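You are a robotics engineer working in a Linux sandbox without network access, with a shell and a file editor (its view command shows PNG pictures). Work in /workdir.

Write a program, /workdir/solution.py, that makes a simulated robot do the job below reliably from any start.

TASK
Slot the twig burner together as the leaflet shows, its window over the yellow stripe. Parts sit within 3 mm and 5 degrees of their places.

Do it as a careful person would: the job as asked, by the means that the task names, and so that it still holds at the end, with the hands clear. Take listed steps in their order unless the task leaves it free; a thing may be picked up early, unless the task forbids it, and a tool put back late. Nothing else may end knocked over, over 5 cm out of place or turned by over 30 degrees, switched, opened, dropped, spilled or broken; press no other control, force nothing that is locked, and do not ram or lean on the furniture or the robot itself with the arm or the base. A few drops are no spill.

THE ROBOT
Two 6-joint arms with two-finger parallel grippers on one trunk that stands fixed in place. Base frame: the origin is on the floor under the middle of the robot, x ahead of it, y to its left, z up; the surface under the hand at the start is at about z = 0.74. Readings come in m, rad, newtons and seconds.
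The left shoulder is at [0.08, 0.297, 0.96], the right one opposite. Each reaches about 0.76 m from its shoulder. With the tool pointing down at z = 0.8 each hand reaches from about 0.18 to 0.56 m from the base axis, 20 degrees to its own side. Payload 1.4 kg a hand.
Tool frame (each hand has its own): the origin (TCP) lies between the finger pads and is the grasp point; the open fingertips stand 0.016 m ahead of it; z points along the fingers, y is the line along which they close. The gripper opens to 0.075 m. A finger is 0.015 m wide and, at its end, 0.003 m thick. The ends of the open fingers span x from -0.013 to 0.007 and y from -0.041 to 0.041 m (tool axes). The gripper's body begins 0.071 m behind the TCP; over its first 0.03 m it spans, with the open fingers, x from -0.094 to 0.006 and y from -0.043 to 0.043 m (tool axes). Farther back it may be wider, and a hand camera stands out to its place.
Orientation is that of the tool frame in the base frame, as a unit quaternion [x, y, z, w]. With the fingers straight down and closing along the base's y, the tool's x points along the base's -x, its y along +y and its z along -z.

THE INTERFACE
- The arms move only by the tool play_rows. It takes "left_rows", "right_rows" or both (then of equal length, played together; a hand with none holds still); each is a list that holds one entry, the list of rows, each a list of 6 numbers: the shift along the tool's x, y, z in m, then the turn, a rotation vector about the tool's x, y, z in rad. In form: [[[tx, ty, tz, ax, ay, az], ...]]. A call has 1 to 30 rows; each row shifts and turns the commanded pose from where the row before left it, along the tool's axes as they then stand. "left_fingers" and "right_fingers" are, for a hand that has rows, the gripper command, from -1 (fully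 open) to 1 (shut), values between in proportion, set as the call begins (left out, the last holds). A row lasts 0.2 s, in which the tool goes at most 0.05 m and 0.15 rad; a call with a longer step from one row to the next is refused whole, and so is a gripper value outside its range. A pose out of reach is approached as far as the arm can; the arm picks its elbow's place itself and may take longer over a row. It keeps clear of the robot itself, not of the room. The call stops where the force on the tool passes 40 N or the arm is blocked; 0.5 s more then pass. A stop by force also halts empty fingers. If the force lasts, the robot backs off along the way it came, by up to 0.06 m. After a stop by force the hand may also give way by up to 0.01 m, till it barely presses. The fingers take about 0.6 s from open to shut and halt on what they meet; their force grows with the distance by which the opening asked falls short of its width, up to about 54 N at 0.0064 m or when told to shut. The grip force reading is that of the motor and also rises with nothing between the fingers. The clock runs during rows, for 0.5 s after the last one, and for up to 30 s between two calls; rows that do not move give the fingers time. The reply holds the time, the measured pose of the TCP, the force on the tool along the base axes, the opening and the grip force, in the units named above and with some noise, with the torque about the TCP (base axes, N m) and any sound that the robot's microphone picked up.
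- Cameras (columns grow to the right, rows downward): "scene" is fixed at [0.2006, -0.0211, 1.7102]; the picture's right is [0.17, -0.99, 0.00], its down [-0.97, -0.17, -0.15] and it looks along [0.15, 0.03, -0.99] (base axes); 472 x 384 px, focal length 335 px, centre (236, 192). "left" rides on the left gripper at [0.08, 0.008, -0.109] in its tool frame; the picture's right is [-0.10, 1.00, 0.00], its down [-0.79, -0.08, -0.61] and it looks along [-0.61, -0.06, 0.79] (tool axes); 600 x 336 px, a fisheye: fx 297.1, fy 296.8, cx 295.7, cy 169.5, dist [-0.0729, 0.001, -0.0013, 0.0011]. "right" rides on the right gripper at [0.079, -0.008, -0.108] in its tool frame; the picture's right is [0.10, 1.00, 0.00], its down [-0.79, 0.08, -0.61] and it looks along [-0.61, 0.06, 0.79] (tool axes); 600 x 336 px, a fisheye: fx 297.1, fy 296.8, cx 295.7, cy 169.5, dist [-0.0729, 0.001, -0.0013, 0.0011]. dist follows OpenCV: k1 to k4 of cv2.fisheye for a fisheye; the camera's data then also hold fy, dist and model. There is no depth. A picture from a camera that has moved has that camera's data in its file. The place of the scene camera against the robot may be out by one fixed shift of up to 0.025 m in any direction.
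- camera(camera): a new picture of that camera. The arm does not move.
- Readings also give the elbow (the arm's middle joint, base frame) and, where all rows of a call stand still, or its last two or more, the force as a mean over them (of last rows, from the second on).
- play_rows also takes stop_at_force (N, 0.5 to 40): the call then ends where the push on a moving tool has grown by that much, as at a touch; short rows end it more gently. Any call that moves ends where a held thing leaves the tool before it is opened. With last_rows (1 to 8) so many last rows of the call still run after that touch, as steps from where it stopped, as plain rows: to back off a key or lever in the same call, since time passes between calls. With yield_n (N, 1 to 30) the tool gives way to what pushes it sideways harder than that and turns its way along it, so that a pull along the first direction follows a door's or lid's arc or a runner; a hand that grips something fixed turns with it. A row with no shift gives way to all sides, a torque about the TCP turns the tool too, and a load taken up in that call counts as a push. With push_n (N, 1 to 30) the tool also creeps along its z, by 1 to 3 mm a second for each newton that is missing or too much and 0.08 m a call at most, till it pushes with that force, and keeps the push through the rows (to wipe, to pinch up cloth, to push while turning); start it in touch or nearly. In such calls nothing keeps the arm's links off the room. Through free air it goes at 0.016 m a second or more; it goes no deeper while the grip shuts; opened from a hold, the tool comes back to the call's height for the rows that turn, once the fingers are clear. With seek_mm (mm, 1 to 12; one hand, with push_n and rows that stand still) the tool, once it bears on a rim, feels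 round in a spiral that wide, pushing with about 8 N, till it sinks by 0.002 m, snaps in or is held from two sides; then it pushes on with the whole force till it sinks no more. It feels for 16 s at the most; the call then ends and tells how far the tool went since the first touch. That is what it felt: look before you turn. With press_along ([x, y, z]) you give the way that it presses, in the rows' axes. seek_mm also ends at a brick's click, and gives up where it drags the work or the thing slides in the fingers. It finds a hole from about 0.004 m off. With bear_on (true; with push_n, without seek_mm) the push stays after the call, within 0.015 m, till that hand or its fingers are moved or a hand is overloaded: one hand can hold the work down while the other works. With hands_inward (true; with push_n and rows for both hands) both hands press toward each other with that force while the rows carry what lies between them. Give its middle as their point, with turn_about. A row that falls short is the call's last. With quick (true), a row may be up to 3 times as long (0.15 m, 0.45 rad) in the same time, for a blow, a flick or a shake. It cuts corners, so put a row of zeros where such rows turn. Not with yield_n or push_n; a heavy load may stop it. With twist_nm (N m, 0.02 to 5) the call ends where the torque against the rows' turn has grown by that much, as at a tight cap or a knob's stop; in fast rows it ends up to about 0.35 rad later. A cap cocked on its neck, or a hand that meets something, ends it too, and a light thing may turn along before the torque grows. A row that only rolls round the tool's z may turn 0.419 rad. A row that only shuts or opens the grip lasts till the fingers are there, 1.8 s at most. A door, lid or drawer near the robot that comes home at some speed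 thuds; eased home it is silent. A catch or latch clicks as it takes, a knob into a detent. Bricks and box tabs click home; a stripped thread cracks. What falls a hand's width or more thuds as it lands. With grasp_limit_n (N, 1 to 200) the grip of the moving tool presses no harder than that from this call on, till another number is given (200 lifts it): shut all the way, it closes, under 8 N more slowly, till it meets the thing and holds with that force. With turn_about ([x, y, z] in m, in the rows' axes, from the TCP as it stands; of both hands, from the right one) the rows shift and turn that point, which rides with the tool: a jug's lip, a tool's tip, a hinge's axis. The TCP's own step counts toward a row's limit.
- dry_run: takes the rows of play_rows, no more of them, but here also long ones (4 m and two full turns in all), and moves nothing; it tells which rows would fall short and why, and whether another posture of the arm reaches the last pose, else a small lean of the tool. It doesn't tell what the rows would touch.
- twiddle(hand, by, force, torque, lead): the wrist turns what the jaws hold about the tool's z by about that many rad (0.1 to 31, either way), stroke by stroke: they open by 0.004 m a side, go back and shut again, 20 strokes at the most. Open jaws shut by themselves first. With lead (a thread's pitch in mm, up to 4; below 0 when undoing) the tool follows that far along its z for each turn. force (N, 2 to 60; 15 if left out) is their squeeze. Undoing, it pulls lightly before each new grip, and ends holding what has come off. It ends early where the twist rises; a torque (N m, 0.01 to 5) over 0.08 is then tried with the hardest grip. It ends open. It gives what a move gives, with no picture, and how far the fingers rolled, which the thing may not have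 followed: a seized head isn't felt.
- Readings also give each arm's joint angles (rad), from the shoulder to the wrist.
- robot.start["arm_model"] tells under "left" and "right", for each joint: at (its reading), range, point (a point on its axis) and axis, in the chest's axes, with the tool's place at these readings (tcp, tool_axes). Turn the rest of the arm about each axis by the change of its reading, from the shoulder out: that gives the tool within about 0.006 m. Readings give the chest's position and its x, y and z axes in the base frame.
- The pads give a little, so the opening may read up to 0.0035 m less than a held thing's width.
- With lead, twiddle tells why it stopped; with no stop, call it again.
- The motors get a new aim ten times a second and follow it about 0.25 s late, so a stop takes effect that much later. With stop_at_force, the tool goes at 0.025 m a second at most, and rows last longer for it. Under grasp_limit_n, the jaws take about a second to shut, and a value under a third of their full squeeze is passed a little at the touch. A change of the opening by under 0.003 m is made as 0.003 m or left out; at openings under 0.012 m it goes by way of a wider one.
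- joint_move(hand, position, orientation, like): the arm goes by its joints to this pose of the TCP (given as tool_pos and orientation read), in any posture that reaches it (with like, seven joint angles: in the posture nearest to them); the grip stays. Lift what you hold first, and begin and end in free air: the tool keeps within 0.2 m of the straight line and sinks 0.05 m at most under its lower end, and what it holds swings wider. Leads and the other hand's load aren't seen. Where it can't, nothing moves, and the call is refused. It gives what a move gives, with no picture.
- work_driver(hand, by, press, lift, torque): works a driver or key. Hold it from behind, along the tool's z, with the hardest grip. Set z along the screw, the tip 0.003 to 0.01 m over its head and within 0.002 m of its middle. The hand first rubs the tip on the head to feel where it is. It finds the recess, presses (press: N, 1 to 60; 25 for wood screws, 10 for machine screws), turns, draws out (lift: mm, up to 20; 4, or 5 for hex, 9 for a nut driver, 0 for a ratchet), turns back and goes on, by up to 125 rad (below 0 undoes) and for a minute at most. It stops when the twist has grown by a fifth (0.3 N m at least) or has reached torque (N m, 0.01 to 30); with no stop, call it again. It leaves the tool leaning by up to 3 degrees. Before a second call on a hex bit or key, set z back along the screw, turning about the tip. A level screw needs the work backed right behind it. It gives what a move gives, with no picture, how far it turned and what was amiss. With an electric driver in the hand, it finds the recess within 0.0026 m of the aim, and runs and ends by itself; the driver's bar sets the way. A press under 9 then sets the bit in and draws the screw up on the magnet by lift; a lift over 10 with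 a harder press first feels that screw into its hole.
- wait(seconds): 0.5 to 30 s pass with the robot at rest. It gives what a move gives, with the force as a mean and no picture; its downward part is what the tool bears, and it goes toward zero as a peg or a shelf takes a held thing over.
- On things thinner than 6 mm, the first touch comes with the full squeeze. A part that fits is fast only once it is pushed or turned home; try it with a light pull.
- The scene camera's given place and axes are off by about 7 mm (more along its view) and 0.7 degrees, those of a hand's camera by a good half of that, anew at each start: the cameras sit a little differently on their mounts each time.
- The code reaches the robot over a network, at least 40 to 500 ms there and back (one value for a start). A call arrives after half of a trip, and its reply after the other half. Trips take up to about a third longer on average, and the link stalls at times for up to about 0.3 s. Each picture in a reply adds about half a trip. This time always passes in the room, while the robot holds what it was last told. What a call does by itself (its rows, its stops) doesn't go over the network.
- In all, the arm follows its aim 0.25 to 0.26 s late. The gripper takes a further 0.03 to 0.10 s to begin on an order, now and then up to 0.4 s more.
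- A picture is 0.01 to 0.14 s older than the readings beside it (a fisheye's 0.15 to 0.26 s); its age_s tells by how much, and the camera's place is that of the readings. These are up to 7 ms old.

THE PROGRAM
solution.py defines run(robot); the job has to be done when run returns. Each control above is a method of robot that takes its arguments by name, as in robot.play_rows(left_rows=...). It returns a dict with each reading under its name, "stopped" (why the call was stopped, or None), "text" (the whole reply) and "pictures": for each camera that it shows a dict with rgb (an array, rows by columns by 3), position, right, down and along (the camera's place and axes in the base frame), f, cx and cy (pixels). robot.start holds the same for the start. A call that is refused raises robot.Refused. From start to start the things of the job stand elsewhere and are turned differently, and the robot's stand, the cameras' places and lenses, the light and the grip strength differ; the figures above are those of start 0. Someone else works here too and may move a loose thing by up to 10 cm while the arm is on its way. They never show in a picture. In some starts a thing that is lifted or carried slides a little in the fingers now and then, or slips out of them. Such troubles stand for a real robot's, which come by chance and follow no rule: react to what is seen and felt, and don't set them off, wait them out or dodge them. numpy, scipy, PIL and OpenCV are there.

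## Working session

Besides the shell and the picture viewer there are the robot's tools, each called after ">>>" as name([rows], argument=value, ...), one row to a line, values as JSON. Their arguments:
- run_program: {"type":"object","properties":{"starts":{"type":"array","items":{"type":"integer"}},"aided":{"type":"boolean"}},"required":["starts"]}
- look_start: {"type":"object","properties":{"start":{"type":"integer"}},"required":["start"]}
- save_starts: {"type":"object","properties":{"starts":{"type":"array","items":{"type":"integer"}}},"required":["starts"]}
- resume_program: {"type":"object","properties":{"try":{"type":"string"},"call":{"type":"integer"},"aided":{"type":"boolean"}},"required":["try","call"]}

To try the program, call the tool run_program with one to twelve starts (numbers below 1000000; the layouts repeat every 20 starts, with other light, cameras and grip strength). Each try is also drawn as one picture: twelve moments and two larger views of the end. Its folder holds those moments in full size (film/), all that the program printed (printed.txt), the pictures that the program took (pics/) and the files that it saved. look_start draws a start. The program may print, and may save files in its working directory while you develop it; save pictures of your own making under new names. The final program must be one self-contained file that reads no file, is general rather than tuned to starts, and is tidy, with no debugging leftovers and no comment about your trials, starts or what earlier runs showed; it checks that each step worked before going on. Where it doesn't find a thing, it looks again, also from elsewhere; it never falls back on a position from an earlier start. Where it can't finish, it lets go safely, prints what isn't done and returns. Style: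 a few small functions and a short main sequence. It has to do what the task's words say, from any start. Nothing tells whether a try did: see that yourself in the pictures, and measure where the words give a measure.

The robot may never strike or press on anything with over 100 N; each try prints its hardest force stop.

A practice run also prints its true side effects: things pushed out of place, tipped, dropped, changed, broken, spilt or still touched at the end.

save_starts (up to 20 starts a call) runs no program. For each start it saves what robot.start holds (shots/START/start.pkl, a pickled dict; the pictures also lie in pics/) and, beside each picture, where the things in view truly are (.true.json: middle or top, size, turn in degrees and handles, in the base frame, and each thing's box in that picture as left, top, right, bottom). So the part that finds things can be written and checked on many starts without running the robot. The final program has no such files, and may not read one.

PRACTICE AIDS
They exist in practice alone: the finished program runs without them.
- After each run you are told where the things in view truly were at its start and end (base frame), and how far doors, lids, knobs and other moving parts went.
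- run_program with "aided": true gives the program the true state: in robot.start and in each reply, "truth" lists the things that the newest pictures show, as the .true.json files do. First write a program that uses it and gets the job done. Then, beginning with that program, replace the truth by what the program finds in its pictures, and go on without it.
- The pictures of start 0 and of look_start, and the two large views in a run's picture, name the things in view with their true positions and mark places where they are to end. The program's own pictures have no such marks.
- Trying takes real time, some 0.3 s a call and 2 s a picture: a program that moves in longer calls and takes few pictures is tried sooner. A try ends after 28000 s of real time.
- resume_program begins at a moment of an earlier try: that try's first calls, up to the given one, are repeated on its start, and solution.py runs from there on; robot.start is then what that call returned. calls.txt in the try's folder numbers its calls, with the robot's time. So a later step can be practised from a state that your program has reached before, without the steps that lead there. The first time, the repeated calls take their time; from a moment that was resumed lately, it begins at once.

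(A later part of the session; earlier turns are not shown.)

View /workdir/view/a.png

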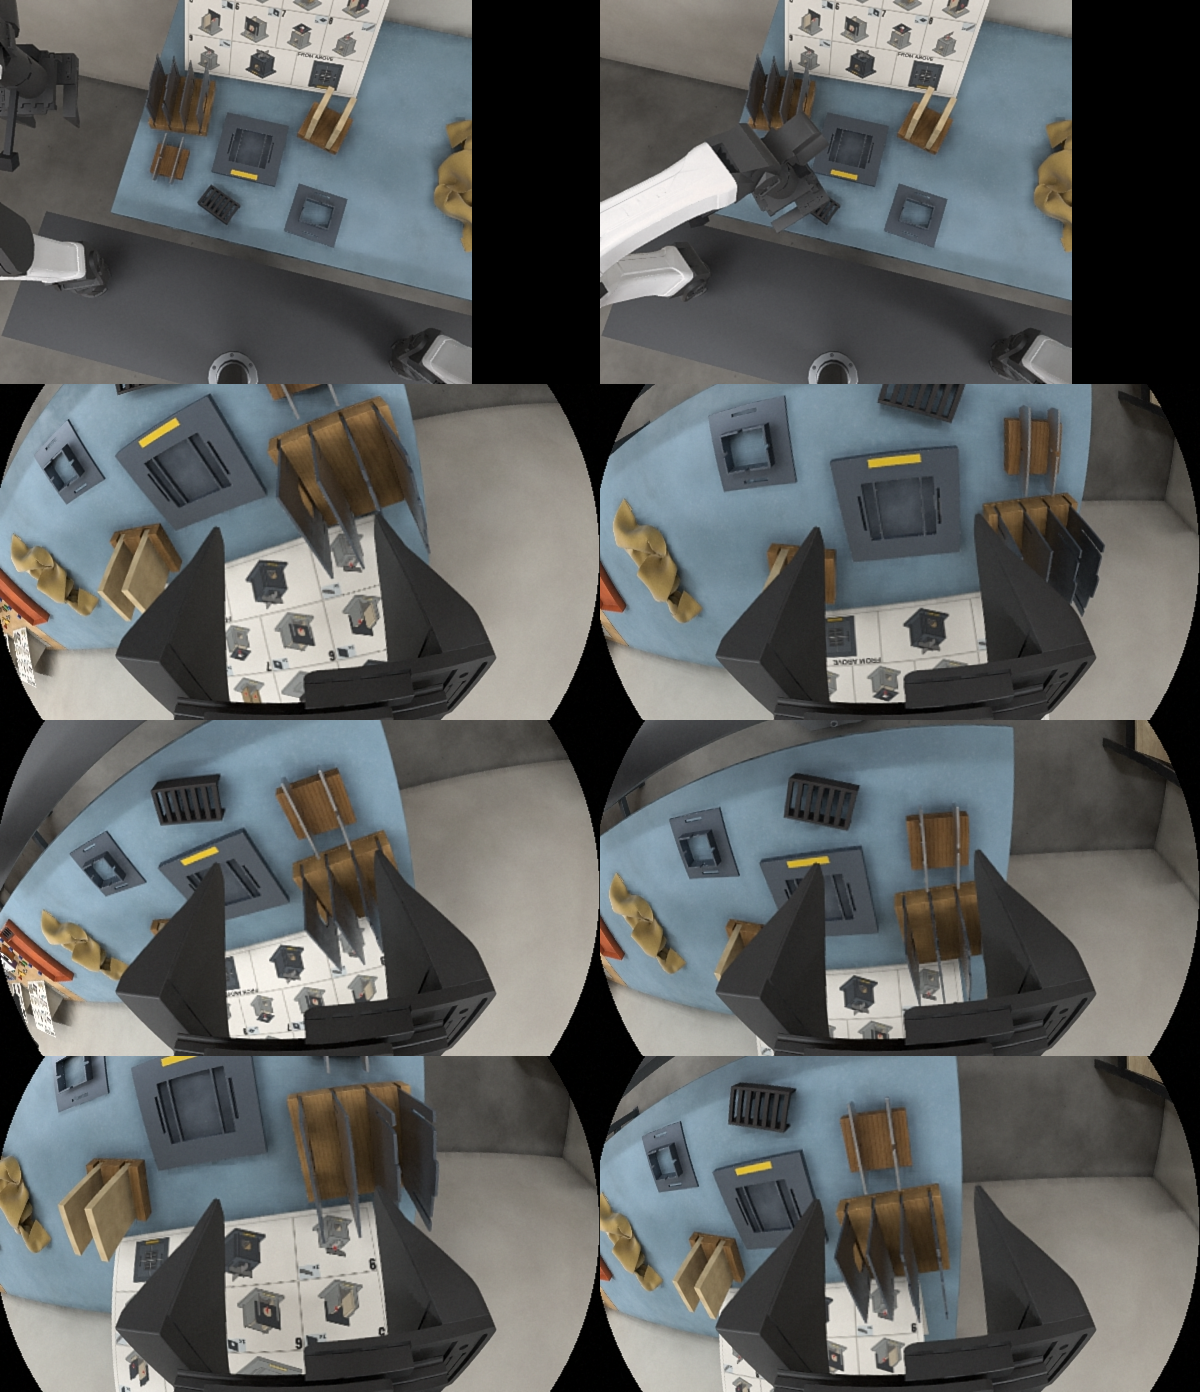

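>>> run_program(starts=[207,208,209,210,211,212,213,214,215,216,217,218])

```text
start 207: the program ran to its end; ended at 852 s after 559 calls; force stops 0; side effects: none; picture: runs/058_start207/film.png
truly, at the start (base frame, m): side plate middle [0.561, 0.245, 0.808], turned 6.0 degrees; side plate middle [0.565, 0.21, 0.808], turned 6.0 degrees; plain plate middle [0.569, 0.174, 0.801], turned 6.0 degrees; window plate middle [0.573, 0.138, 0.801], turned 6.0 degrees; fire grate middle [0.397, -0.112, 0.752], turned 178.0 degrees; firebrick liner middle [0.567, -0.186, 0.803], turned -99.0 degrees; firebrick liner middle [0.559, -0.238, 0.803], turned -99.0 degrees; flue top middle [0.415, -0.283, 0.75], turned 178.0 degrees; lower pot bar middle [0.408, 0.186, 0.762], turned 0.0 degrees; upper pot bar middle [0.408, 0.146, 0.762], turned 0.0 degrees; bar comb middle [0.408, 0.166, 0.749], turned -90.0 degrees; burner foot plate middle [0.475, 0.025, 0.746], turned -90.0 degrees; liner comb middle [0.563, -0.212, 0.752], turned -99.0 degrees; plate comb middle [0.567, 0.192, 0.756], turned -84.0 degrees
truly, at the end (base frame, m): side plate middle [0.475, -0.023, 0.807], turned 0.0 degrees; side plate middle [0.476, 0.073, 0.807], turned -1.0 degrees; plain plate middle [0.523, 0.024, 0.807], turned -90.0 degrees; window plate middle [0.427, 0.026, 0.807], turned -90.0 degrees; fire grate middle [0.475, 0.025, 0.756], turned 90.0 degrees; firebrick liner middle [0.476, 0.061, 0.801], turned -90.0 degrees; firebrick liner middle [0.474, -0.011, 0.801], turned -90.0 degrees; flue top middle [0.475, 0.025, 0.872], turned 90.0 degrees; lower pot bar middle [0.475, 0.025, 0.884], turned 0.0 degrees; upper pot bar middle [0.475, 0.025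, 0.884], turned -90.0 degrees; blanket middle [0.519, -0.477, 0.763], its own corners [[0.383, -0.474, 0.741], [0.489, -0.522, 0.741], [0.587, -0.43, 0.745], [0.546, -0.562, 0.741]], 21% lying open; bar comb middle [0.407, 0.172, 0.749], turned -90.0 degrees; liner comb middle [0.562, -0.214, 0.752], turned -99.0 degrees; plate comb middle [0.567, 0.193, 0.756], turned -84.0 degrees

start 208: the program ran to its end; ended at 727 s after 495 calls; force stops 0; side effects: none; picture: runs/058_start208/film.png
truly, at the start (base frame, m): side plate middle [0.474, 0.302, 0.808], turned 12.0 degrees; side plate middle [0.482, 0.266, 0.808], turned 12.0 degrees; plain plate middle [0.489, 0.231, 0.801], turned 12.0 degrees; window plate middle [0.497, 0.196, 0.801], turned 12.0 degrees; fire grate middle [0.278, -0.065, 0.752], turned 5.0 degrees; firebrick liner middle [0.544, -0.094, 0.803], turned -83.0 degrees; firebrick liner middle [0.551, -0.146, 0.803], turned -83.0 degrees; flue top middle [0.329, -0.221, 0.75], turned -23.0 degrees; lower pot bar middle [0.326, 0.312, 0.762], turned 0.0 degrees; upper pot bar middle [0.326, 0.272, 0.762], turned 0.0 degrees; bar comb middle [0.326, 0.292, 0.749], turned -90.0 degrees; burner foot plate middle [0.425, 0.075, 0.746], turned -90.0 degrees; plate comb middle [0.485, 0.249, 0.756], turned -78.0 degrees; liner comb middle [0.547, -0.12, 0.752], turned -83.0 degrees
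truly, at the end (base frame, m): side plate middle [0.425, 0.027, 0.807], turned 0.0 degrees; side plate middle [0.425, 0.123, 0.807], turned 0.0 degrees; plain plate middle [0.473, 0.075, 0.807], turned -90.0 degrees; window plate middle [0.377, 0.075, 0.807], turned -90.0 degrees; fire grate middle [0.425, 0.075, 0.756], turned 90.0 degrees; firebrick liner middle [0.425, 0.111, 0.801], turned -90.0 degrees; flue top middle [0.425, 0.074, 0.872], turned -90.0 degrees; lower pot bar middle [0.425, 0.074, 0.884], turned 0.0 degrees; upper pot bar middle [0.425, 0.075, 0.884], turned -90.0 degrees; bar comb middle [0.326, 0.292, 0.749], turned -90.0 degrees; blanket middle [0.469, -0.427, 0.763], its own corners [[0.333, -0.424, 0.741], [0.439, -0.472, 0.741], [0.538, -0.38, 0.745], [0.496, -0.512, 0.741]], 21% lying open; plate comb middle [0.485, 0.25, 0.756], turned -78.0 degrees; burner foot plate middle [0.425, 0.075, 0.746], turned -90.0 degrees

start 209: the program ran to its end; ended at 814 s after 534 calls; force stops 0; side effects: none; picture: runs/058_start209/film.png
truly, at the start (base frame, m): side plate middle [0.503, 0.245, 0.808], turned 8.0 degrees; side plate middle [0.508, 0.21, 0.808], turned 8.0 degrees; plain plate middle [0.513, 0.174, 0.801], turned 8.0 degrees; window plate middle [0.518, 0.138, 0.801], turned 8.0 degrees; fire grate middle [0.383, -0.124, 0.752], turned -12.0 degrees; firebrick liner middle [0.503, -0.158, 0.803], turned -102.0 degrees; firebrick liner middle [0.492, -0.209, 0.803], turned -102.0 degrees; flue top middle [0.339, -0.282, 0.75], turned 8.0 degrees; lower pot bar middle [0.289, 0.2, 0.762], turned -8.0 degrees; upper pot bar middle [0.284, 0.16, 0.762], turned -8.0 degrees; blanket middle [0.469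, -0.477, 0.763], its own corners [[0.333, -0.474, 0.741], [0.439, -0.522, 0.741], [0.538, -0.43, 0.745], [0.496, -0.562, 0.741]], 21% lying open; liner comb middle [0.497, -0.184, 0.752], turned -102.0 degrees; bar comb middle [0.286, 0.18, 0.749], turned -98.0 degrees
truly, at the end (base frame, m): side plate middle [0.425, -0.023, 0.807], turned 0.0 degrees; side plate middle [0.425, 0.073, 0.807], turned 0.0 degrees; plain plate middle [0.473, 0.025, 0.807], turned -90.0 degrees; window plate middle [0.377, 0.025, 0.807], turned -90.0 degrees; fire grate middle [0.425, 0.025, 0.756], turned -90.0 degrees; firebrick liner middle [0.425, 0.061, 0.801], turned -90.0 degrees; flue top middle [0.426, 0.024, 0.872], turned 90.0 degrees; lower pot bar middle [0.425, 0.024, 0.884], turned 0.0 degrees; upper pot bar middle [0.425, 0.024, 0.884], turned -90.0 degrees; blanket middle [0.469, -0.477, 0.763], its own corners [[0.333, -0.474, 0.741], [0.439, -0.522, 0.741], [0.538, -0.43, 0.745], [0.496, -0.562, 0.741]], 21% lying open; bar comb middle [0.287, 0.18, 0.749], turned -98.0 degrees; plate comb middle [0.511, 0.192, 0.756], turned -82.0 degrees; liner comb middle [0.496, -0.187, 0.752], turned -102.0 degrees

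start 210: the program ran to its end; ended at 781 s after 582 calls; force stops 0; side effects: none; picture: runs/058_start210/film.png
truly, at the start (base frame, m): side plate middle [0.525, 0.3, 0.808], turned 2.0 degrees; side plate middle [0.527, 0.264, 0.808], turned 2.0 degrees; plain plate middle [0.528, 0.228, 0.801], turned 2.0 degrees; window plate middle [0.53, 0.192, 0.801], turned 2.0 degrees; fire grate middle [0.596, -0.19, 0.752], turned -113.0 degrees; firebrick liner middle [0.609, -0.053, 0.803], turned -88.0 degrees; firebrick liner middle [0.611, -0.105, 0.803], turned -88.0 degrees; flue top middle [0.43, -0.228, 0.75], turned 116.0 degrees; lower pot bar middle [0.332, 0.232, 0.762], turned -4.0 degrees; upper pot bar middle [0.329, 0.192, 0.762], turned -4.0 degrees; blanket middle [0.519, -0.427, 0.763], its own corners [[0.383, -0.424, 0.741], [0.489, -0.472, 0.741], [0.588, -0.38, 0.745], [0.546, -0.512, 0.741]], 21% lying open; bar comb middle [0.331, 0.212, 0.749], turned -94.0 degrees
truly, at the end (base frame, m): side plate middle [0.475, 0.027, 0.807], turned 0.0 degrees; side plate middle [0.475, 0.123, 0.807], turned 0.0 degrees; plain plate middle [0.524, 0.076, 0.807], turned -90.0 degrees; window plate middle [0.428, 0.075, 0.807], turned -90.0 degrees; fire grate middle [0.475, 0.076, 0.756], turned -90.0 degrees; firebrick liner middle [0.475, 0.112, 0.801], turned -90.0 degrees; flue top middle [0.476, 0.076, 0.872], turned 90.0 degrees; lower pot bar middle [0.475, 0.076, 0.884], turned 0.0 degrees; upper pot bar middle [0.476, 0.076, 0.884], turned -90.0 degrees; bar comb middle [0.33, 0.214, 0.749], turned -94.0 degrees; blanket middle [0.519, -0.427, 0.763], its own corners [[0.383, -0.424, 0.741], [0.489, -0.472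, 0.741], [0.588, -0.38, 0.745], [0.546, -0.512, 0.741]], 21% lying open; plate comb middle [0.528, 0.246, 0.756], turned -88.0 degrees

start 211: the program ran to its end; ended at 791 s after 561 calls; force stops 0; side effects: none; picture: runs/058_start211/film.png
truly, at the start (base frame, m): side plate middle [0.495, 0.295, 0.808], turned 6.0 degrees; side plate middle [0.499, 0.259, 0.808], turned 6.0 degrees; plain plate middle [0.503, 0.224, 0.801], turned 6.0 degrees; window plate middle [0.507, 0.188, 0.801], turned 6.0 degrees; fire grate middle [0.492, -0.234, 0.752], turned -169.0 degrees; firebrick liner middle [0.525, -0.043, 0.803], turned -93.0 degrees; firebrick liner middle [0.522, -0.095, 0.803], turned -93.0 degrees; flue top middle [0.306, -0.119, 0.75], turned -114.0 degrees; lower pot bar middle [0.297, 0.277, 0.762], turned 17.0 degrees; upper pot bar middle [0.309, 0.238, 0.762], turned 17.0 degrees; blanket middle [0.469, -0.427, 0.763], its own corners [[0.333, -0.424, 0.741], [0.439, -0.472, 0.741], [0.538, -0.38, 0.745], [0.496, -0.512, 0.741]], 21% lying open; bar comb middle [0.303, 0.258, 0.749], turned -73.0 degrees; plate comb middle [0.501, 0.242, 0.756], turned -84.0 degrees
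truly, at the end (base frame, m): side plate middle [0.425, 0.028, 0.807], turned 0.0 degrees; side plate middle [0.425, 0.124, 0.807], turned 0.0 degrees; plain plate middle [0.473, 0.076, 0.807], turned -90.0 degrees; window plate middle [0.377, 0.075, 0.807], turned -90.0 degrees; fire grate middle [0.424, 0.075, 0.756], turned 90.0 degrees; firebrick liner middle [0.425, 0.111, 0.801], turned -90.0 degrees; firebrick liner middle [0.424, 0.039, 0.801], turned -90.0 degrees; flue top middle [0.424, 0.076, 0.872], turned -90.0 degrees; lower pot bar middle [0.424, 0.076, 0.884], turned 0.0 degrees; upper pot bar middle [0.425, 0.076, 0.884], turned -90.0 degrees; bar comb middle [0.302, 0.259, 0.749], turned -73.0 degrees; blanket middle [0.469, -0.427, 0.763], its own corners [[0.333, -0.424, 0.741], [0.439, -0.472, 0.741], [0.538, -0.38, 0.745], [0.496, -0.512, 0.741]], 21% lying open; plate comb middle [0.501, 0.242, 0.756], turned -84.0 degrees; burner foot plate middle [0.425, 0.075, 0.746], turned -90.0 degrees

start 212: the program ran to its end; ended at 1086 s after 717 calls; force stops 0; side effects: none; picture: runs/058_start212/film.png
truly, at the start (base frame, m): side plate middle [0.483, 0.3, 0.808], turned 9.0 degrees; side plate middle [0.488, 0.265, 0.808], turned 9.0 degrees; plain plate middle [0.494, 0.229, 0.801], turned 9.0 degrees; window plate middle [0.5, 0.194, 0.801], turned 9.0 degrees; fire grate middle [0.278, 0.105, 0.752], turned 83.0 degrees; firebrick liner middle [0.526, -0.068, 0.803], turned -94.0 degrees; firebrick liner middle [0.523, -0.12, 0.803], turned -94.0 degrees; flue top middle [0.37, -0.114, 0.75], turned -115.0 degrees; lower pot bar middle [0.318, 0.233, 0.762], turned -7.0 degrees; upper pot bar middle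 [0.313, 0.194, 0.762], turned -7.0 degrees; bar comb middle [0.315, 0.213, 0.749], turned -97.0 degrees; blanket middle [0.469, -0.427, 0.763], its own corners [[0.333, -0.424, 0.741], [0.439, -0.472, 0.741], [0.538, -0.38, 0.745], [0.496, -0.512, 0.741]], 21% lying open; plate comb middle [0.491, 0.247, 0.756], turned -81.0 degrees; burner foot plate middle [0.425, 0.075, 0.746], turned -90.0 degrees; liner comb middle [0.524, -0.094, 0.752], turned -94.0 degrees; leaflet middle [0.69, 0.058, 0.873], turned -90.0 degrees
truly, at the end (base frame, m): side plate middle [0.425, 0.027, 0.807], turned 0.0 degrees; side plate middle [0.425, 0.123, 0.807], turned 0.0 degrees; plain plate middle [0.473, 0.075, 0.807], turned -90.0 degrees; window plate middle [0.377, 0.075, 0.807], turned -90.0 degrees; fire grate middle [0.425, 0.076, 0.756], turned 90.0 degrees; firebrick liner middle [0.425, 0.111, 0.801], turned -90.0 degrees; flue top middle [0.425, 0.076, 0.872], turned -90.0 degrees; lower pot bar middle [0.424, 0.076, 0.884], turned 0.0 degrees; upper pot bar middle [0.425, 0.076, 0.884], turned -90.0 degrees; blanket middle [0.469, -0.427, 0.763], its own corners [[0.333, -0.424, 0.741], [0.439, -0.472, 0.741], [0.538, -0.38, 0.745], [0.496, -0.512, 0.741]], 21% lying open; bar comb middle [0.315, 0.214, 0.749], turned -97.0 degrees; plate comb middle [0.491, 0.247, 0.756], turned -81.0 degrees; liner comb middle [0.521, -0.102, 0.752], turned -93.0 degrees; burner foot plate middle [0.425, 0.075, 0.746], turned -90.0 degrees
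Setback: the right liner does not go in.

start 213: the program ran to its end; ended at 1084 s after 606 calls; force stops 0; side effects: none; picture: runs/058_start213/film.png
truly, at the start (base frame, m): side plate middle [0.525, 0.359, 0.808], turned -2.0 degrees; side plate middle [0.523, 0.323, 0.808], turned -2.0 degrees; plain plate middle [0.522, 0.287, 0.801], turned -2.0 degrees; window plate middle [0.52, 0.251, 0.801], turned -2.0 degrees; fire grate middle [0.316, -0.121, 0.752], turned -162.0 degrees; firebrick liner middle [0.594, -0.055, 0.803], turned -88.0 degrees; firebrick liner middle [0.596, -0.107, 0.803], turned -88.0 degrees; flue top middle [0.472, -0.151, 0.75], turned 92.0 degrees; lower pot bar middle [0.362, 0.312, 0.762], turned -14.0 degrees; upper pot bar middle [0.353, 0.274, 0.762], turned -14.0 degrees; blanket middle [0.519, -0.377, 0.763], its own corners [[0.383, -0.374, 0.741], [0.489, -0.422, 0.741], [0.587, -0.33, 0.745], [0.546, -0.462, 0.741]], 21% lying open; bar comb middle [0.357, 0.293, 0.749], turned -104.0 degrees; plate comb middle [0.523, 0.305, 0.756], turned -92.0 degrees
truly, at the end (base frame, m): side plate middle [0.476, 0.077, 0.807], turned 0.0 degrees; side plate middle [0.475, 0.173, 0.807], turned 0.0 degrees; plain plate middle [0.524, 0.126, 0.807], turned -90.0 degrees; window plate middle [0.428, 0.125, 0.807], turned -90.0 degrees; fire grate middle [0.475, 0.125, 0.756], turned -90.0 degrees; firebrick liner middle [0.475, 0.161, 0.801], turned -90.0 degrees; firebrick liner middle [0.475, 0.088, 0.801], turned -90.0 degrees; flue top middle [0.476, 0.125, 0.872], turned 90.0 degrees; lower pot bar middle [0.475, 0.125, 0.885], turned 0.0 degrees; upper pot bar middle [0.476, 0.125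, 0.885], turned -90.0 degrees; bar comb middle [0.357, 0.292, 0.749], turned -104.0 degrees; blanket middle [0.519, -0.377, 0.763], its own corners [[0.383, -0.374, 0.741], [0.489, -0.422, 0.741], [0.587, -0.33, 0.745], [0.546, -0.462, 0.741]], 21% lying open; plate comb middle [0.523, 0.305, 0.756], turned -93.0 degrees; burner foot plate middle [0.475, 0.125, 0.746], turned -90.0 degrees

start 214: the program ran to its end; ended at 937 s after 648 calls; force stops 0; side effects: none; picture: runs/058_start214/film.png
truly, at the start (base frame, m): side plate middle [0.429, 0.266, 0.808], turned 1.0 degrees; side plate middle [0.43, 0.23, 0.808], turned 1.0 degrees; plain plate middle [0.43, 0.194, 0.801], turned 1.0 degrees; window plate middle [0.431, 0.158, 0.801], turned 1.0 degrees; fire grate middle [0.216, -0.131, 0.752], turned 107.0 degrees; firebrick liner middle [0.513, -0.099, 0.803], turned -93.0 degrees; firebrick liner middle [0.511, -0.151, 0.803], turned -93.0 degrees; flue top middle [0.368, -0.216, 0.75], turned -134.0 degrees; lower pot bar middle [0.264, 0.222, 0.762], turned -18.0 degrees; upper pot bar middle [0.251, 0.184, 0.762], turned -18.0 degrees; bar comb middle [0.257, 0.203, 0.749], turned -108.0 degrees; plate comb middle [0.43, 0.212, 0.756], turned -89.0 degrees; burner foot plate middle [0.375, 0.025, 0.746], turned -90.0 degrees; liner comb middle [0.512, -0.125, 0.752], turned -93.0 degrees; leaflet middle [0.678, 0.037, 0.873], turned -89.0 degrees
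truly, at the end (base frame, m): side plate middle [0.374, -0.023, 0.807], turned 0.0 degrees; side plate middle [0.375, 0.073, 0.807], turned 0.0 degrees; plain plate middle [0.423, 0.025, 0.807], turned -90.0 degrees; window plate middle [0.327, 0.025, 0.807], turned -90.0 degrees; fire grate middle [0.375, 0.026, 0.756], turned 90.0 degrees; firebrick liner middle [0.376, 0.061, 0.801], turned -90.0 degrees; flue top middle [0.374, 0.024, 0.872], turned -90.0 degrees; lower pot bar middle [0.374, 0.024, 0.885], turned 0.0 degrees; upper pot bar middle [0.374, 0.024, 0.885], turned -90.0 degrees; blanket middle [0.419, -0.477, 0.763], its own corners [[0.283, -0.474, 0.741], [0.389, -0.522, 0.741], [0.488, -0.43, 0.745], [0.446, -0.562, 0.741]], 21% lying open; bar comb middle [0.257, 0.203, 0.749], turned -108.0 degrees; plate comb middle [0.43, 0.213, 0.756], turned -89.0 degrees; liner comb middle [0.512, -0.127, 0.752], turned -93.0 degrees

start 215: the program ran to its end; ended at 813 s after 542 calls; force stops 0; side effects: none; picture: runs/058_start215/film.png
truly, at the start (base frame, m): side plate middle [0.495, 0.264, 0.808], turned 1.0 degrees; side plate middle [0.496, 0.228, 0.808], turned 1.0 degrees; plain plate middle [0.497, 0.192, 0.801], turned 1.0 degrees; window plate middle [0.497, 0.156, 0.801], turned 1.0 degrees; fire grate middle [0.226, 0.022, 0.752], turned 80.0 degrees; firebrick liner middle [0.486, -0.1, 0.803], turned -80.0 degrees; firebrick liner middle [0.495, -0.151, 0.803], turned -80.0 degrees; flue top middle [0.382, -0.265, 0.75], turned -11.0 degrees; lower pot bar middle [0.278, 0.215, 0.762], turned 15.0 degrees; upper pot bar middle [0.289, 0.176, 0.762], turned 15.0 degrees; bar comb middle [0.284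, 0.195, 0.749], turned -75.0 degrees; burner foot plate middle [0.375, 0.025, 0.746], turned -90.0 degrees; plate comb middle [0.496, 0.21, 0.756], turned -89.0 degrees; liner comb middle [0.491, -0.125, 0.752], turned -80.0 degrees; leaflet middle [0.674, 0.025, 0.873], turned -90.0 degrees
truly, at the end (base frame, m): side plate middle [0.375, -0.023, 0.807], turned 0.0 degrees; side plate middle [0.376, 0.073, 0.807], turned 0.0 degrees; plain plate middle [0.423, 0.025, 0.807], turned -91.0 degrees; window plate middle [0.327, 0.025, 0.807], turned -90.0 degrees; fire grate middle [0.375, 0.025, 0.756], turned 90.0 degrees; firebrick liner middle [0.375, 0.061, 0.801], turned -90.0 degrees; flue top middle [0.375, 0.025, 0.872], turned -90.0 degrees; lower pot bar middle [0.375, 0.024, 0.885], turned 0.0 degrees; upper pot bar middle [0.375, 0.025, 0.885], turned -90.0 degrees; blanket middle [0.419, -0.477, 0.763], its own corners [[0.283, -0.474, 0.741], [0.389, -0.522, 0.741], [0.488, -0.43, 0.745], [0.446, -0.562, 0.741]], 21% lying open; bar comb middle [0.282, 0.199, 0.749], turned -75.0 degrees; plate comb middle [0.496, 0.211, 0.756], turned -89.0 degrees; liner comb middle [0.491, -0.126, 0.752], turned -80.0 degrees

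start 216: the program ran to its end; ended at 930 s after 582 calls; force stops 0; side effects: none; picture: runs/058_start216/film.png
truly, at the start (base frame, m): side plate middle [0.563, 0.245, 0.808], turned 2.0 degrees; side plate middle [0.564, 0.209, 0.808], turned 2.0 degrees; plain plate middle [0.565, 0.173, 0.801], turned 2.0 degrees; window plate middle [0.566, 0.137, 0.801], turned 2.0 degrees; fire grate middle [0.325, 0.054, 0.752], turned -72.0 degrees; firebrick liner middle [0.517, -0.132, 0.803], turned -78.0 degrees; firebrick liner middle [0.528, -0.183, 0.803], turned -78.0 degrees; flue top middle [0.36, -0.232, 0.75], turned 131.0 degrees; lower pot bar middle [0.393, 0.221, 0.762], turned -19.0 degrees; upper pot bar middle [0.38, 0.183, 0.762], turned -19.0 degrees; bar comb middle [0.386, 0.202, 0.749], turned -109.0 degrees; plate comb middle [0.564, 0.191, 0.756], turned -88.0 degrees; burner foot plate middle [0.475, 0.025, 0.746], turned -90.0 degrees; liner comb middle [0.522, -0.158, 0.752], turned -78.0 degrees
truly, at the end (base frame, m): side plate middle [0.476, -0.023, 0.807], turned 0.0 degrees; side plate middle [0.476, 0.073, 0.807], turned 0.0 degrees; plain plate middle [0.523, 0.025, 0.807], turned -90.0 degrees; window plate middle [0.427, 0.024, 0.807], turned -90.0 degrees; fire grate middle [0.475, 0.025, 0.756], turned -90.0 degrees; firebrick liner middle [0.476, 0.061, 0.801], turned -90.0 degrees; flue top middle [0.475, 0.024, 0.872], turned 90.0 degrees; lower pot bar middle [0.476, 0.024, 0.885], turned 0.0 degrees; upper pot bar middle [0.475, 0.024, 0.885], turned -90.0 degrees; blanket middle [0.519, -0.477, 0.763], its own corners [[0.383, -0.474, 0.741], [0.489, -0.522, 0.741], [0.588, -0.43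, 0.745], [0.546, -0.562, 0.741]], 21% lying open; bar comb middle [0.386, 0.202, 0.749], turned -109.0 degrees; plate comb middle [0.564, 0.192, 0.756], turned -88.0 degrees; liner comb middle [0.522, -0.158, 0.752], turned -78.0 degrees

start 217: the program ran to its end; ended at 858 s after 569 calls; force stops 0; side effects: none; picture: runs/058_start217/film.png
truly, at the start (base frame, m): side plate middle [0.487, 0.262, 0.808], turned -7.0 degrees; side plate middle [0.483, 0.226, 0.808], turned -7.0 degrees; plain plate middle [0.478, 0.191, 0.801], turned -7.0 degrees; window plate middle [0.474, 0.155, 0.801], turned -7.0 degrees; fire grate middle [0.285, -0.244, 0.752], turned 179.0 degrees; firebrick liner middle [0.545, -0.118, 0.803], turned -106.0 degrees; firebrick liner middle [0.531, -0.168, 0.803], turned -106.0 degrees; flue top middle [0.4, -0.155, 0.75], turned -83.0 degrees; lower pot bar middle [0.33, 0.238, 0.762], turned -3.0 degrees; upper pot bar middle [0.328, 0.198, 0.762], turned -3.0 degrees; bar comb middle [0.329, 0.218, 0.749], turned -93.0 degrees; burner foot plate middle [0.425, 0.025, 0.746], turned -90.0 degrees; plate comb middle [0.48, 0.208, 0.756], turned -97.0 degrees; liner comb middle [0.538, -0.143, 0.752], turned -106.0 degrees; leaflet middle [0.717, 0.01, 0.873], turned -92.0 degrees
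truly, at the end (base frame, m): side plate middle [0.426, -0.024, 0.807], turned 0.0 degrees; side plate middle [0.426, 0.073, 0.807], turned 0.0 degrees; plain plate middle [0.473, 0.025, 0.807], turned -90.0 degrees; window plate middle [0.378, 0.025, 0.807], turned -90.0 degrees; fire grate middle [0.426, 0.025, 0.756], turned 90.0 degrees; firebrick liner middle [0.425, 0.061, 0.801], turned -90.0 degrees; firebrick liner middle [0.425, -0.011, 0.801], turned -90.0 degrees; flue top middle [0.425, 0.024, 0.872], turned -90.0 degrees; lower pot bar middle [0.425, 0.024, 0.885], turned 0.0 degrees; upper pot bar middle [0.425, 0.023, 0.885], turned -90.0 degrees; blanket middle [0.469, -0.477, 0.763], its own corners [[0.333, -0.474, 0.741], [0.439, -0.522, 0.741], [0.538, -0.43, 0.745], [0.496, -0.562, 0.741]], 21% lying open; bar comb middle [0.329, 0.218, 0.749], turned -93.0 degrees; plate comb middle [0.48, 0.208, 0.756], turned -97.0 degrees; liner comb middle [0.537, -0.145, 0.752], turned -106.0 degrees

start 218: the program ran to its end; ended at 794 s after 523 calls; force stops 0; side effects: none; picture: runs/058_start218/film.png
truly, at the start (base frame, m): side plate middle [0.486, 0.305, 0.808], turned -9.0 degrees; side plate middle [0.48, 0.269, 0.808], turned -9.0 degrees; plain plate middle [0.474, 0.234, 0.801], turned -9.0 degrees; window plate middle [0.469, 0.198, 0.801], turned -9.0 degrees; fire grate middle [0.271, 0.088, 0.752], turned 45.0 degrees; firebrick liner middle [0.545, -0.079, 0.803], turned -99.0 degrees; firebrick liner middle [0.537, -0.13, 0.803], turned -99.0 degrees; flue top middle [0.339, -0.11, 0.75], turned -81.0 degrees; lower pot bar middle [0.333, 0.248, 0.762], turned -16.0 degrees; upper pot bar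 middle [0.322, 0.209, 0.762], turned -16.0 degrees; bar comb middle [0.327, 0.229, 0.749], turned -106.0 degrees; plate comb middle [0.477, 0.251, 0.756], turned -99.0 degrees; burner foot plate middle [0.425, 0.075, 0.746], turned -90.0 degrees; liner comb middle [0.541, -0.104, 0.752], turned -99.0 degrees
truly, at the end (base frame, m): side plate middle [0.426, 0.027, 0.807], turned 0.0 degrees; side plate middle [0.426, 0.123, 0.807], turned 0.0 degrees; plain plate middle [0.473, 0.075, 0.807], turned -90.0 degrees; window plate middle [0.377, 0.074, 0.807], turned -90.0 degrees; fire grate middle [0.425, 0.075, 0.756], turned -90.0 degrees; firebrick liner middle [0.426, 0.111, 0.801], turned -90.0 degrees; flue top middle [0.426, 0.075, 0.872], turned -90.0 degrees; lower pot bar middle [0.426, 0.075, 0.884], turned 0.0 degrees; upper pot bar middle [0.426, 0.075, 0.884], turned -90.0 degrees; blanket middle [0.469, -0.427, 0.763], its own corners [[0.333, -0.424, 0.741], [0.439, -0.472, 0.741], [0.537, -0.38, 0.745], [0.496, -0.512, 0.741]], 21% lying open; bar comb middle [0.327, 0.229, 0.749], turned -106.0 degrees; plate comb middle [0.477, 0.251, 0.756], turned -99.0 degrees; burner foot plate middle [0.425, 0.075, 0.746], turned -90.0 degrees
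```

View /workdir/runs/058_start212/film.png

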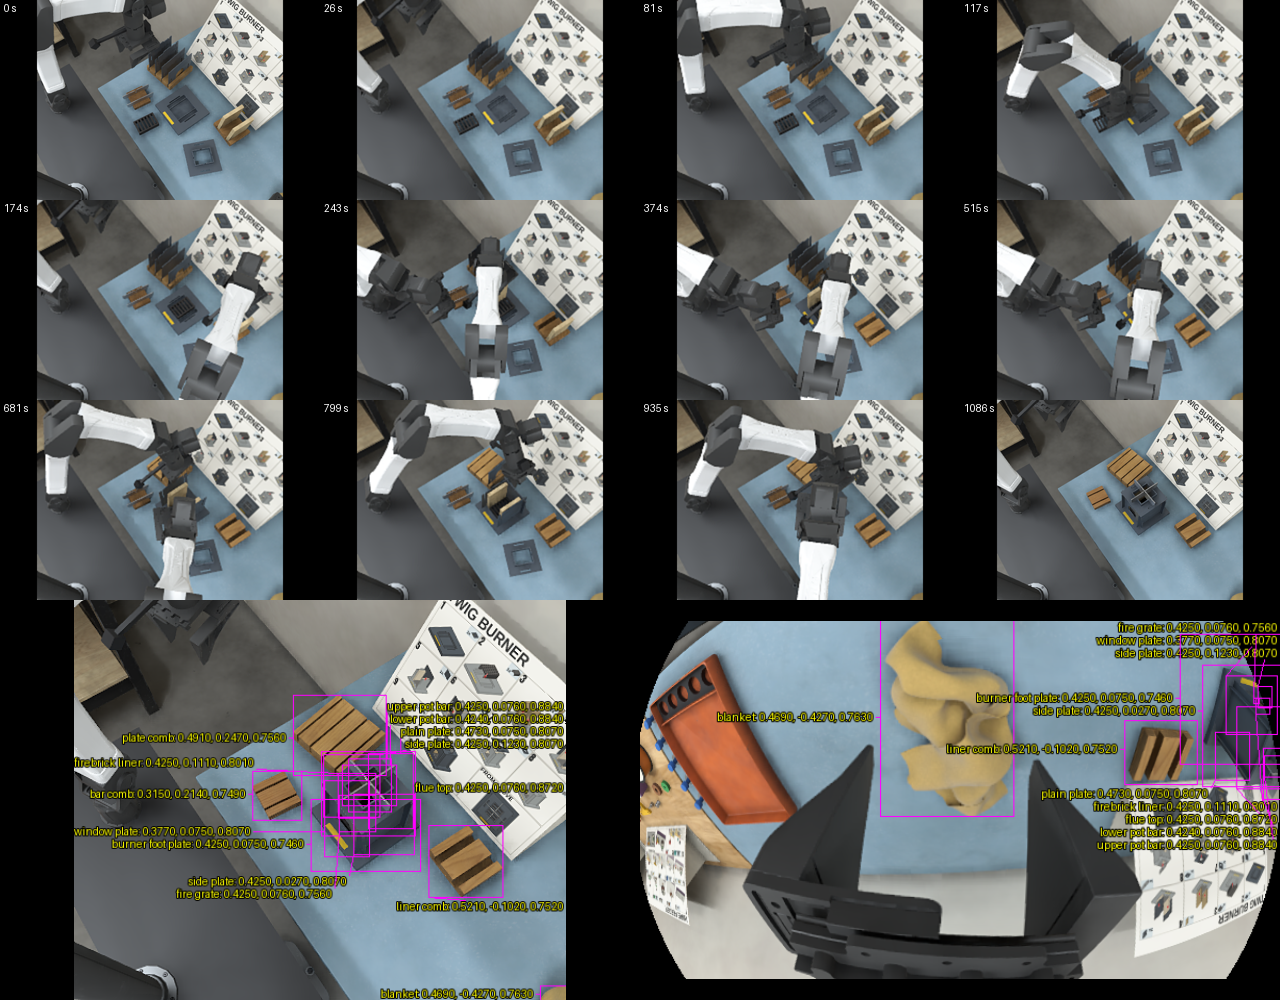

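```bash
cd /workdir; for d in runs/058_start*; do echo $d $(cat $d/printed.txt | tr '\n' ' ') ; done; ls runs/058_start212/film; sed -n 1,34p solution.py; sed -n 1420,1825p solution.py
```

```text
runs/058_start207
runs/058_start208
runs/058_start209
runs/058_start210
runs/058_start211
runs/058_start212 Setback: the right liner does not go in.
runs/058_start213
runs/058_start214
runs/058_start215
runs/058_start216
runs/058_start217
runs/058_start218
00_0s.png
01_26s.png
02_81s.png
03_117s.png
04_174s.png
05_243s.png
06_374s.png
07_515s.png
08_681s.png
09_799s.png
10_935s.png
11_1086s.png
"""Slots the twig burner together as its leaflet shows, with the window over the yellow stripe.

The edges of every part are known. They are laid on the pictures of the hand cameras, and a Kalman filter keeps
what is so learnt about the poses of the parts and the errors of the arms. One hand carries each part while the
other hand's camera watches it go in. The job itself begins at `run`, at the end of the file.
"""
from collections import namedtuple
from contextlib import suppress
from dataclasses import dataclass
from itertools import product

import cv2
import numpy as np
from scipy.linalg import block_diag
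from scipy.ndimage import gaussian_filter1d
from scipy.sparse.csgraph import dijkstra
from scipy.spatial.transform import Rotation

MM, DEG = 1e-3, np.pi / 180
X, Y, Z = np.eye(3)
TABLE = 0.74
DOWN = np.diag([-1., 1, -1, 1])


class Trouble(Exception):
    """A step that could not be done."""


class Slip(Exception):
    """The held part has left the fingers."""


# ---------------------------------------------------------------- poses


def withdraw(bench):
    """Lifts the hands over whatever may stand about, and parks them."""
    for arm in bench.arms:
        if arm.tool[2, 3] < 0.93:
            arm.glide(raised(arm.tool, 0.93 - arm.tool[2, 3]))
    bench.wary = True
    for arm in bench.arms:
        park(bench, arm)


def nearest_arm(bench, point):
    """The free arm whose shoulder is nearest to a point."""
    return min((arm for arm in bench.arms if not arm.held), key=lambda arm: np.linalg.norm(arm.chain.points[0] - point))


def lookouts(bench, overhead):
    """The fixed camera, and then those on the free hands at several places over the table."""
    yield from [bench.overhead] * 2 * overhead
    for spot, arm in product(((0.32, 0.1), (0.26, 0.2), (0.42, 0.2), (0.3, 0.28)), bench.arms):
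        if not arm.held:
            x, y = spot + bench.rng.uniform(-0.03, 0.03, 2)
            park(bench, bench.other(arm))
            with suppress(Trouble):
                go(bench, arm, pointing((x, y * arm.sign, 0.97), 0, 0), 0.075)
            yield arm


def confirm(bench, arm, thing):
    """Tells whether a close look bears out that a thing is about where it is believed to be."""
    park(bench, bench.other(arm))
    watch(bench, arm, [thing], thing.pose[:3, 3])
    return bench.take_bearing(arm, thing)


def locate(bench, missing, overhead=True, tilt=0):
    """Searches the table for these things, which may lie tilted by so many degrees, until each has been confirmed."""
    withdraw(bench)
    refuted = {thing: [] for thing in missing}
    for eye in lookouts(bench, overhead):
        former = {body: body.place for thing in refuted for body in [thing] + bench.riders(thing)}
        for thing in bench.search(eye, refuted):
            bench.jog(thing, 12)
            thing.loosen(doubt((0, 0, 0.6 * tilt), (tilt, tilt, 0)))
            refuted[thing].append(thing.pose[:3, 3])
            if confirm(bench, nearest_arm(bench, thing.pose[:3, 3]), thing):
                del refuted[thing]
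            else:
                for body in [thing] + bench.riders(thing):
                    body.place = former[body]
        if not refuted:
            bench.wary = not bench.surveyed
            return
    raise Trouble(f'the {list(refuted)[0].name} is not to be found')


def find_leaflet(bench):
    """Finds the leaflet, to keep clear of it, from pictures taken before and after the arms have made way."""
    before = bench.chart(bench.snap(bench.overhead), bench.overhead, bench.bodies)
    withdraw(bench)
    after = bench.chart(bench.snap(bench.overhead), bench.overhead, bench.bodies)
    edge = leaflet_edge([before, after]) @ pose(turn=24 * DEG * Y)
    bench.leaflet.put(inverse(bench.overhead.pose) @ edge, doubt(3, 1), bench.overhead)


def survey(bench):
    """Finds everything, and learns from it how far each arm is from its readings."""
    things = bench.combs + [bench.flue, bench.grate]
    for arm in bench.arms:
        bench.sight(bench.lenses[arm], arm, arm)
    find_leaflet(bench)
    locate(bench, [bench.foot])
    arm = bench.other(nearest_arm(bench, bench.foot.pose[:3, 3]))
    if not any(confirm(bench, arm, bench.foot) for _ in range(4)):
        raise Trouble(f'the {arm.side} camera does not find the foot plate')
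    locate(bench, things)
    for arm in bench.arms:
        park(bench, bench.other(arm))
        with suppress(Trouble):
            go(bench, arm, pointing((0.33, 0.17 * arm.sign, 0.98), 0, 0))
        bench.look(arm, arm, *things, *bench.parts)
    bench.wary, bench.surveyed = False, True


def base_of(part):
    """The thing that a part stands in, or the part itself if it lies loose."""
    return part.berth.base if part.berth else part


def in_place(bench, arm, part, shift):
    """Looks at a part that waits to be taken, allowing for a shift; tells whether it is still there (None: hidden)."""
    bench.jog(base_of(part), shift)
    seen = bench.look(arm, base_of(part), part)
    return seen[base_of(part)] is not False and seen[part]


def find_again(bench, arm, part):
    """Looks closely at a part that waits to be taken, and tells whether it is about where it is believed to be."""
    for shift, bodies in ((3, [part]), (14, [part, base_of(part)])):
        watch(bench, arm, bodies, carry(part.pose, part.height * Z))
        if in_place(bench, arm, part, shift):
            return True
    return False


def landings(bench, part):
    """Where a part may have dropped to: for each of its seat, its comb and the table below, the body that gives
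    the frame, the places in that frame and how far off they may be."""
    seat, below = part.seat, pose((*part.pose[:2, 3], TABLE + 0.008), step_of(part.pose)[5] * Z)
    if np.linalg.norm((below - facing(part, seat))[:2, 3]) < 0.08:
        yield seat.base, [raised(seat.place, share * seat.entry) for share in (0, 0.5, 1)], doubt((5, 3, 2), (4, 2, 2))
    if part.slot:
        taken = [other.berth for other in bench.parts]
        slots = [other.slot for other in bench.parts if other.slot and other.slot.base is part.slot.base]
        places = [slot.place @ pose(x * X) for slot in slots if slot not in taken for x in (0, -0.025, 0.025)]
        yield part.slot.base, places, doubt((10, 0.4, 1), (1, 1.5, 0.4))
        for tipping, count in ((0, 80), (70, 500)):
            falls = [pose((x * MM, y * MM, 0), yaw * DEG * Z) @ pose(turn=lean * DEG * X)
                     for x, y, yaw, lean in bench.rng.normal(0, (15, 25, 12, tipping), (count, 4)).clip(-90, 90)]
            places = [inverse(bench.foot.pose) @ below @ fall for fall in [np.eye(4)] + falls]
            yield bench.foot, places, doubt((10, 10, 6), (6, 3, 6))


def mistaken(bench, part, place):
    """Whether a like part stands where this one would at that place."""
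    spots = carry(place, part.shape.middle + np.outer((-0.5, 0.5), part.shape.half * X))
    return any(np.all(box_gap(np.c_[spots, (0.008, 0.008)][:, None], [other.box]) < 0) for other in bench.parts
               if other is not part and np.allclose(other.shape.half, part.shape.half, atol=0.01))


def borne_out(bench, arm, part):
    """Whether a picture from another place shows a part where it has just been found."""
    watch(bench, arm, [part], carry(part.pose, part.shape.middle))
    picture = bench.snap(arm)
    bench.sight(picture, arm, bench.foot)
    part.loosen(doubt(1.5, 1))
    return bench.sight(picture, arm, part, new=True) and not mistaken(bench, part, part.pose)


def recognise(bench, arm, part, base, places, doubts):
    """Believes a part to be near the place that a picture bears out best; tells whether a second picture agrees."""
    part.put(places[0], doubts, base)
    watch(bench, arm, [part, base], carry(part.pose, part.shape.middle))
    picture, matches = bench.snap(arm), []
    bench.jog(base, 3)
    bench.sight(picture, arm, base)
    for place in places:
        part.put(place, doubts, base)
        matches.append(bench.match(picture, arm, part))
    best = np.argmax([match.quality * match.count / (match.count + 15)
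                      * (not mistaken(bench, part, arm.camera()[0] @ match.place)) for match in matches])
    part.put(places[best], doubts, base)
    return bench.accept(matches[best], arm, part, new=True) and any(borne_out(bench, arm, part) for _ in range(2))


def seek(bench, part, overhead):
    """Finds a part that has left the fingers or is not where it stood."""
    part.berth, last = None, part.pose
    withdraw(bench)
    for base, places, doubts in 2 * list(landings(bench, part)):
        arm = nearest_arm(bench, carry(base.pose, places[0][:3, 3]))
        park(bench, bench.other(arm))
        if recognise(bench, arm, part, base, places, doubts):
            part.berth, bench.wary = part.seat if sits(part, part.seat) else None, False
            if part.done or best_grip(bench, part, part.seat):
                return
            bench.wary = True
    part.put(last, doubt(3, 2))
    if part.slot:
        raise Trouble(f'the {part.name} has fallen and is not found where it could be taken up')
    locate(bench, [part], overhead, tilt=9 if part.home else 0)


# ---------------------------------------------------------------- taking

def choose_grip(bench, part):
    """The best grip for a part, with the other hand out of the way."""
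    grip = best_grip(bench, part, part.seat)
    if grip is None:
        raise Trouble(f'no hand reaches both the {part.name} and its place')
    park(bench, bench.other(grip.arm))
    return grip


def close_in(bench, part, grip, opening):
    """Brings the open fingers round a part, looking again on the way; tells whether it stayed where it was."""
    def goal(height):
        return part.stance @ pose(height * Z) @ part.leaning(grip.lean) @ grip.hold

    go(bench, grip.arm, goal(part.hold + 0.025), opening)
    for height, shift in ((part.hold + 0.006, 1.5), (0, 0.7)):
        if in_place(bench, grip.arm, part, shift) is False or not grip.arm.glide(goal(height)):
            return False
        grip.arm.settle(goal(height))
    if in_place(bench, grip.arm, part, 0.7) is False:
        return False
    grip.arm.settle(goal(0))
    return True


def take(bench, part):
    """One try at taking a part up; returns the grip if it worked."""
    if not find_again(bench, choose_grip(bench, part).arm, part):
        return None
    grip = choose_grip(bench, part)
    arm, opening = grip.arm, min(grip.span + 0.022, 0.075)
    with suppress(Trouble):
        if close_in(bench, part, grip, opening):
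            arm.grip(0)
            if abs(arm.opening - grip.span) < 0.002 + 0.03 * grip.span:
                return grip if lift(bench, part, grip) else None
            arm.grip(opening)
    part.failed.append(arm.posture(part.pose @ part.leaning(grip.lean) @ grip.hold))


def lift(bench, part, grip):
    """Raises a part that has just been gripped, and so centred between the pads, out of what it stands in.
    Tells whether it came free; if its comb comes along, both are set down again."""
    arm, start, clear, berth = grip.arm, grip.arm.tool, raised(grip.arm.tool, headroom(bench, part)), part.berth
    part.home = part.slot or part.home or Berth(bench.foot, inverse(bench.foot.pose) @ part.pose, 6 * MM)
    off = step_of(inverse(arm.tool) @ part.stance @ part.leaning(grip.lean) @ grip.hold) * (1, 0, 1, 0, 1, 0)
    doubts = doubt((1.5, 0.25, 1.5), (0.25 + abs(grip.lean) / 4, 1.5, 0.3))
    part.hand_to(arm, stepped(np.eye(4), off) @ inverse(grip.hold), doubts)
    part.berth = None
    arm.glide(clear, rest=2)
    arm.settle(clear, 4 * MM, 2)
    part.loosen(0.7 * SLIDE)
    if berth:
        bench.jog(berth.base, 2)
    seen = bench.look(arm, *[berth.base] if berth else [], part)
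    if berth and seen[berth.base] is False:
        arm.glide(start, pace=4 * MM)
        let_go(arm)
        part.berth = berth
    return bool(part.holder)


# ---------------------------------------------------------------- fitting

def fit(bench, part, berth, flip=np.eye(4)):
    """Sets a held part into a berth and lets go."""
    fitting, arm = Fitting(bench, part, berth, flip), part.holder
    for _ in range(5):
        if not fitting.eyes:
            go(bench, arm, fitting.goal(0, 20 * (fitting.cornered and part.slot is not None), 20))
            bench.check_hold(arm)
            fitting.post_lookout()
        if not fitting.line_up():
            locate(bench, [berth.base])
            fitting.eyes = []
            continue
        if fitting.insert():
            return release(bench, fitting)
        fitting.back_out()
        bench.check_hold(arm)
    part.failed.append(arm.posture(fitting.goal(0, 0, -fitting.depth)))
    raise Trouble(f'the {part.name} does not go in')


def let_go(arm):
    """Takes the strain out of the arm, so that the hand does not spring away, opens it and lifts it."""
    arm.held.leave_hand()
    arm.sweep([raised(arm.read, 2 * MM)], 0.045, 0.14)
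    arm.grip(min(arm.grasp + 0.013, 0.075))
    arm.glide(raised(arm.tool, 0.045))


def release(bench, fitting):
    """Lets go, and counts the part as being in its berth if it is seen to sit there."""
    part, arm = fitting.part, fitting.arm
    let_go(arm)
    part.loosen(doubt(0.6, (3 if part in bench.liners + bench.sides else 0.7, 0.5, 0.5)))
    for eye in fitting.eyes:
        bench.look(eye, part)
    if sits(part, fitting.berth) and fitting.berth in (part.seat, part.slot):
        part.berth = fitting.berth
    park(bench, bench.other(arm))


def liner_tops(bench, arm):
    """How far from the middle of the burner the top of each liner is seen to be."""
    liners = bench.liners
    for _ in range(3):
        watch(bench, arm, liners, carry(bench.foot.pose, 0.11 * Z))
        bench.jog(bench.foot, 0.5)
        for liner in liners:
            inward = pose(turn=np.sign(liner.seat.place[1, 3]) * 3.5 * DEG * X)
            liner.put(liner.seat.place @ inward, doubt(0.4, (4, 0.3, 0.4)), bench.foot)
        seen = bench.look(arm, *liners)
        if all(seen[liner] for liner in liners):
            break
    return [carry(inverse(bench.foot.pose) @ liner.pose, liner.height * Z)[1] for liner in liners]


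def right_liners(bench):
    """Looks whether a liner has tipped inward, and pushes it back with the shut fingers."""
    arm = min(bench.arms, key=lambda arm: np.linalg.norm(arm.tool[:3, 3] - bench.foot.pose[:3, 3]))
    park(bench, bench.other(arm))
    for _ in range(4):
        tops = liner_tops(bench, arm)
        top = min(tops, key=abs)
        if abs(top) > 0.029:
            return
        side = np.sign(top)
        start, end = (bench.foot.pose @ pointing((0, y, 0.123), 0, 15) for y in (top - 0.019 * side, 0.024 * side))
        go(bench, arm, raised(start, 0.035), 0)
        arm.glide(start)
        arm.settle(start, 2 * MM)
        arm.glide(end, pace=1.5 * MM)
        arm.glide(end, pace=1.5 * MM)
        arm.glide(raised(arm.tool, 0.04))
    raise Trouble('a liner does not stand upright')


def inspect(bench):
    """Looks the burner over from two sides; a part that does not sit in its place is no longer counted as done."""
    enclosed = [bench.grate] + bench.liners if bench.sides[1].done else [bench.grate] * bench.liners[1].done
    placed, seen = [part for part in bench.parts if part.done and part not in enclosed], []
    bench.jog(bench.foot, 1)
    for part in placed:
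        part.loosen(doubt(1.2, (2.5 if part in bench.liners + bench.sides else 0.7, 0.7, 0.5)))
    for arm in bench.arms:
        if watch(bench, arm, [bench.foot] + placed[-4:], carry(bench.foot.pose, 0.1 * Z)):
            seen.append(bench.look(arm, *placed[::-1]))
        park(bench, arm)
    for part in placed:
        found = {look[part] for look in seen}
        if False in found and True not in found or not sits(part, part.seat):
            part.berth = None


# ---------------------------------------------------------------- the job

def assemble(bench, part):
    """Takes a part to its place; where it is not found, slips from the fingers or stays askew, looks for it again."""
    for turn in range(7):
        try:
            grip = take(bench, part)
            if grip:
                fit(bench, part, part.seat, grip.flip)
        except Slip:
            let_go(part.holder)
        if part.berth and not part.done and turn % 3 < 2:
            locate(bench, [part.berth.base], overhead=turn % 3 == 0)
        elif not part.done:
            seek(bench, part, overhead=turn % 2 == 0)
        if part.done:
            return
    raise Trouble(f'the {part.name} could not be taken to its place')


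def set_aside(bench, arm):
    """Lowers the held part onto the freest spot of the table before the arm."""
    spots = np.array([[(x, y * arm.sign, TABLE + 0.03, 0)]
                      for x, y in product(np.arange(0.28, 0.47, 0.03), np.arange(-0.1, 0.21, 0.03))])
    spot = spots[box_gap(spots, [body.box for body in bench.bodies if not body.holder]).argmax(), 0, :3]
    go(bench, arm, pose(spot - arm.held.pose[:3, 3]) @ arm.tool)
    arm.glide(raised(arm.tool, -0.035), stop_at_force=10)


def free_hands(bench):
    """Puts back what is held and parks the hands."""
    for arm in bench.arms:
        for put_down in (lambda: fit(bench, arm.held, arm.held.home), lambda: set_aside(bench, arm)):
            bench.wary = not bench.surveyed
            with suppress(Trouble, Slip, bench.robot.Refused):
                if arm.held:
                    put_down()
        if arm.held:
            let_go(arm)
    with suppress(Trouble, bench.robot.Refused):
        withdraw(bench)
    bench.wary = False


def build(bench):
    """Goes on with the first part that is not in its place, and ends with a look at the whole."""
    for _ in range(2 * len(bench.parts)):
        part = next((part for part in bench.parts if not part.done), None)
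        if part is None:
            return
        later = bench.parts[bench.parts.index(part):]
        if any(other.done for other in later if other not in bench.liners + bench.sides):
            raise Trouble(f'the {part.name} has left its place under other parts')
        if part in (bench.ends[0], bench.flue):
            right_liners(bench)
        assemble(bench, part)
        if bench.parts[-1].done:
            inspect(bench)


def run(robot):
    """Finds the things and builds the burner; after a setback, frees the hands, looks again and goes on."""
    bench = Bench(robot)
    for _ in range(4):
        try:
            inspect(bench) if bench.surveyed else survey(bench)
            build(bench)
            break
        except (Trouble, robot.Refused, np.linalg.LinAlgError) as trouble:
            print(f'Setback: {trouble}.')
        finally:
            free_hands(bench)
    for part in bench.parts:
        if not part.done:
            print(f'Not done: the {part.name} is not in its place.')
```

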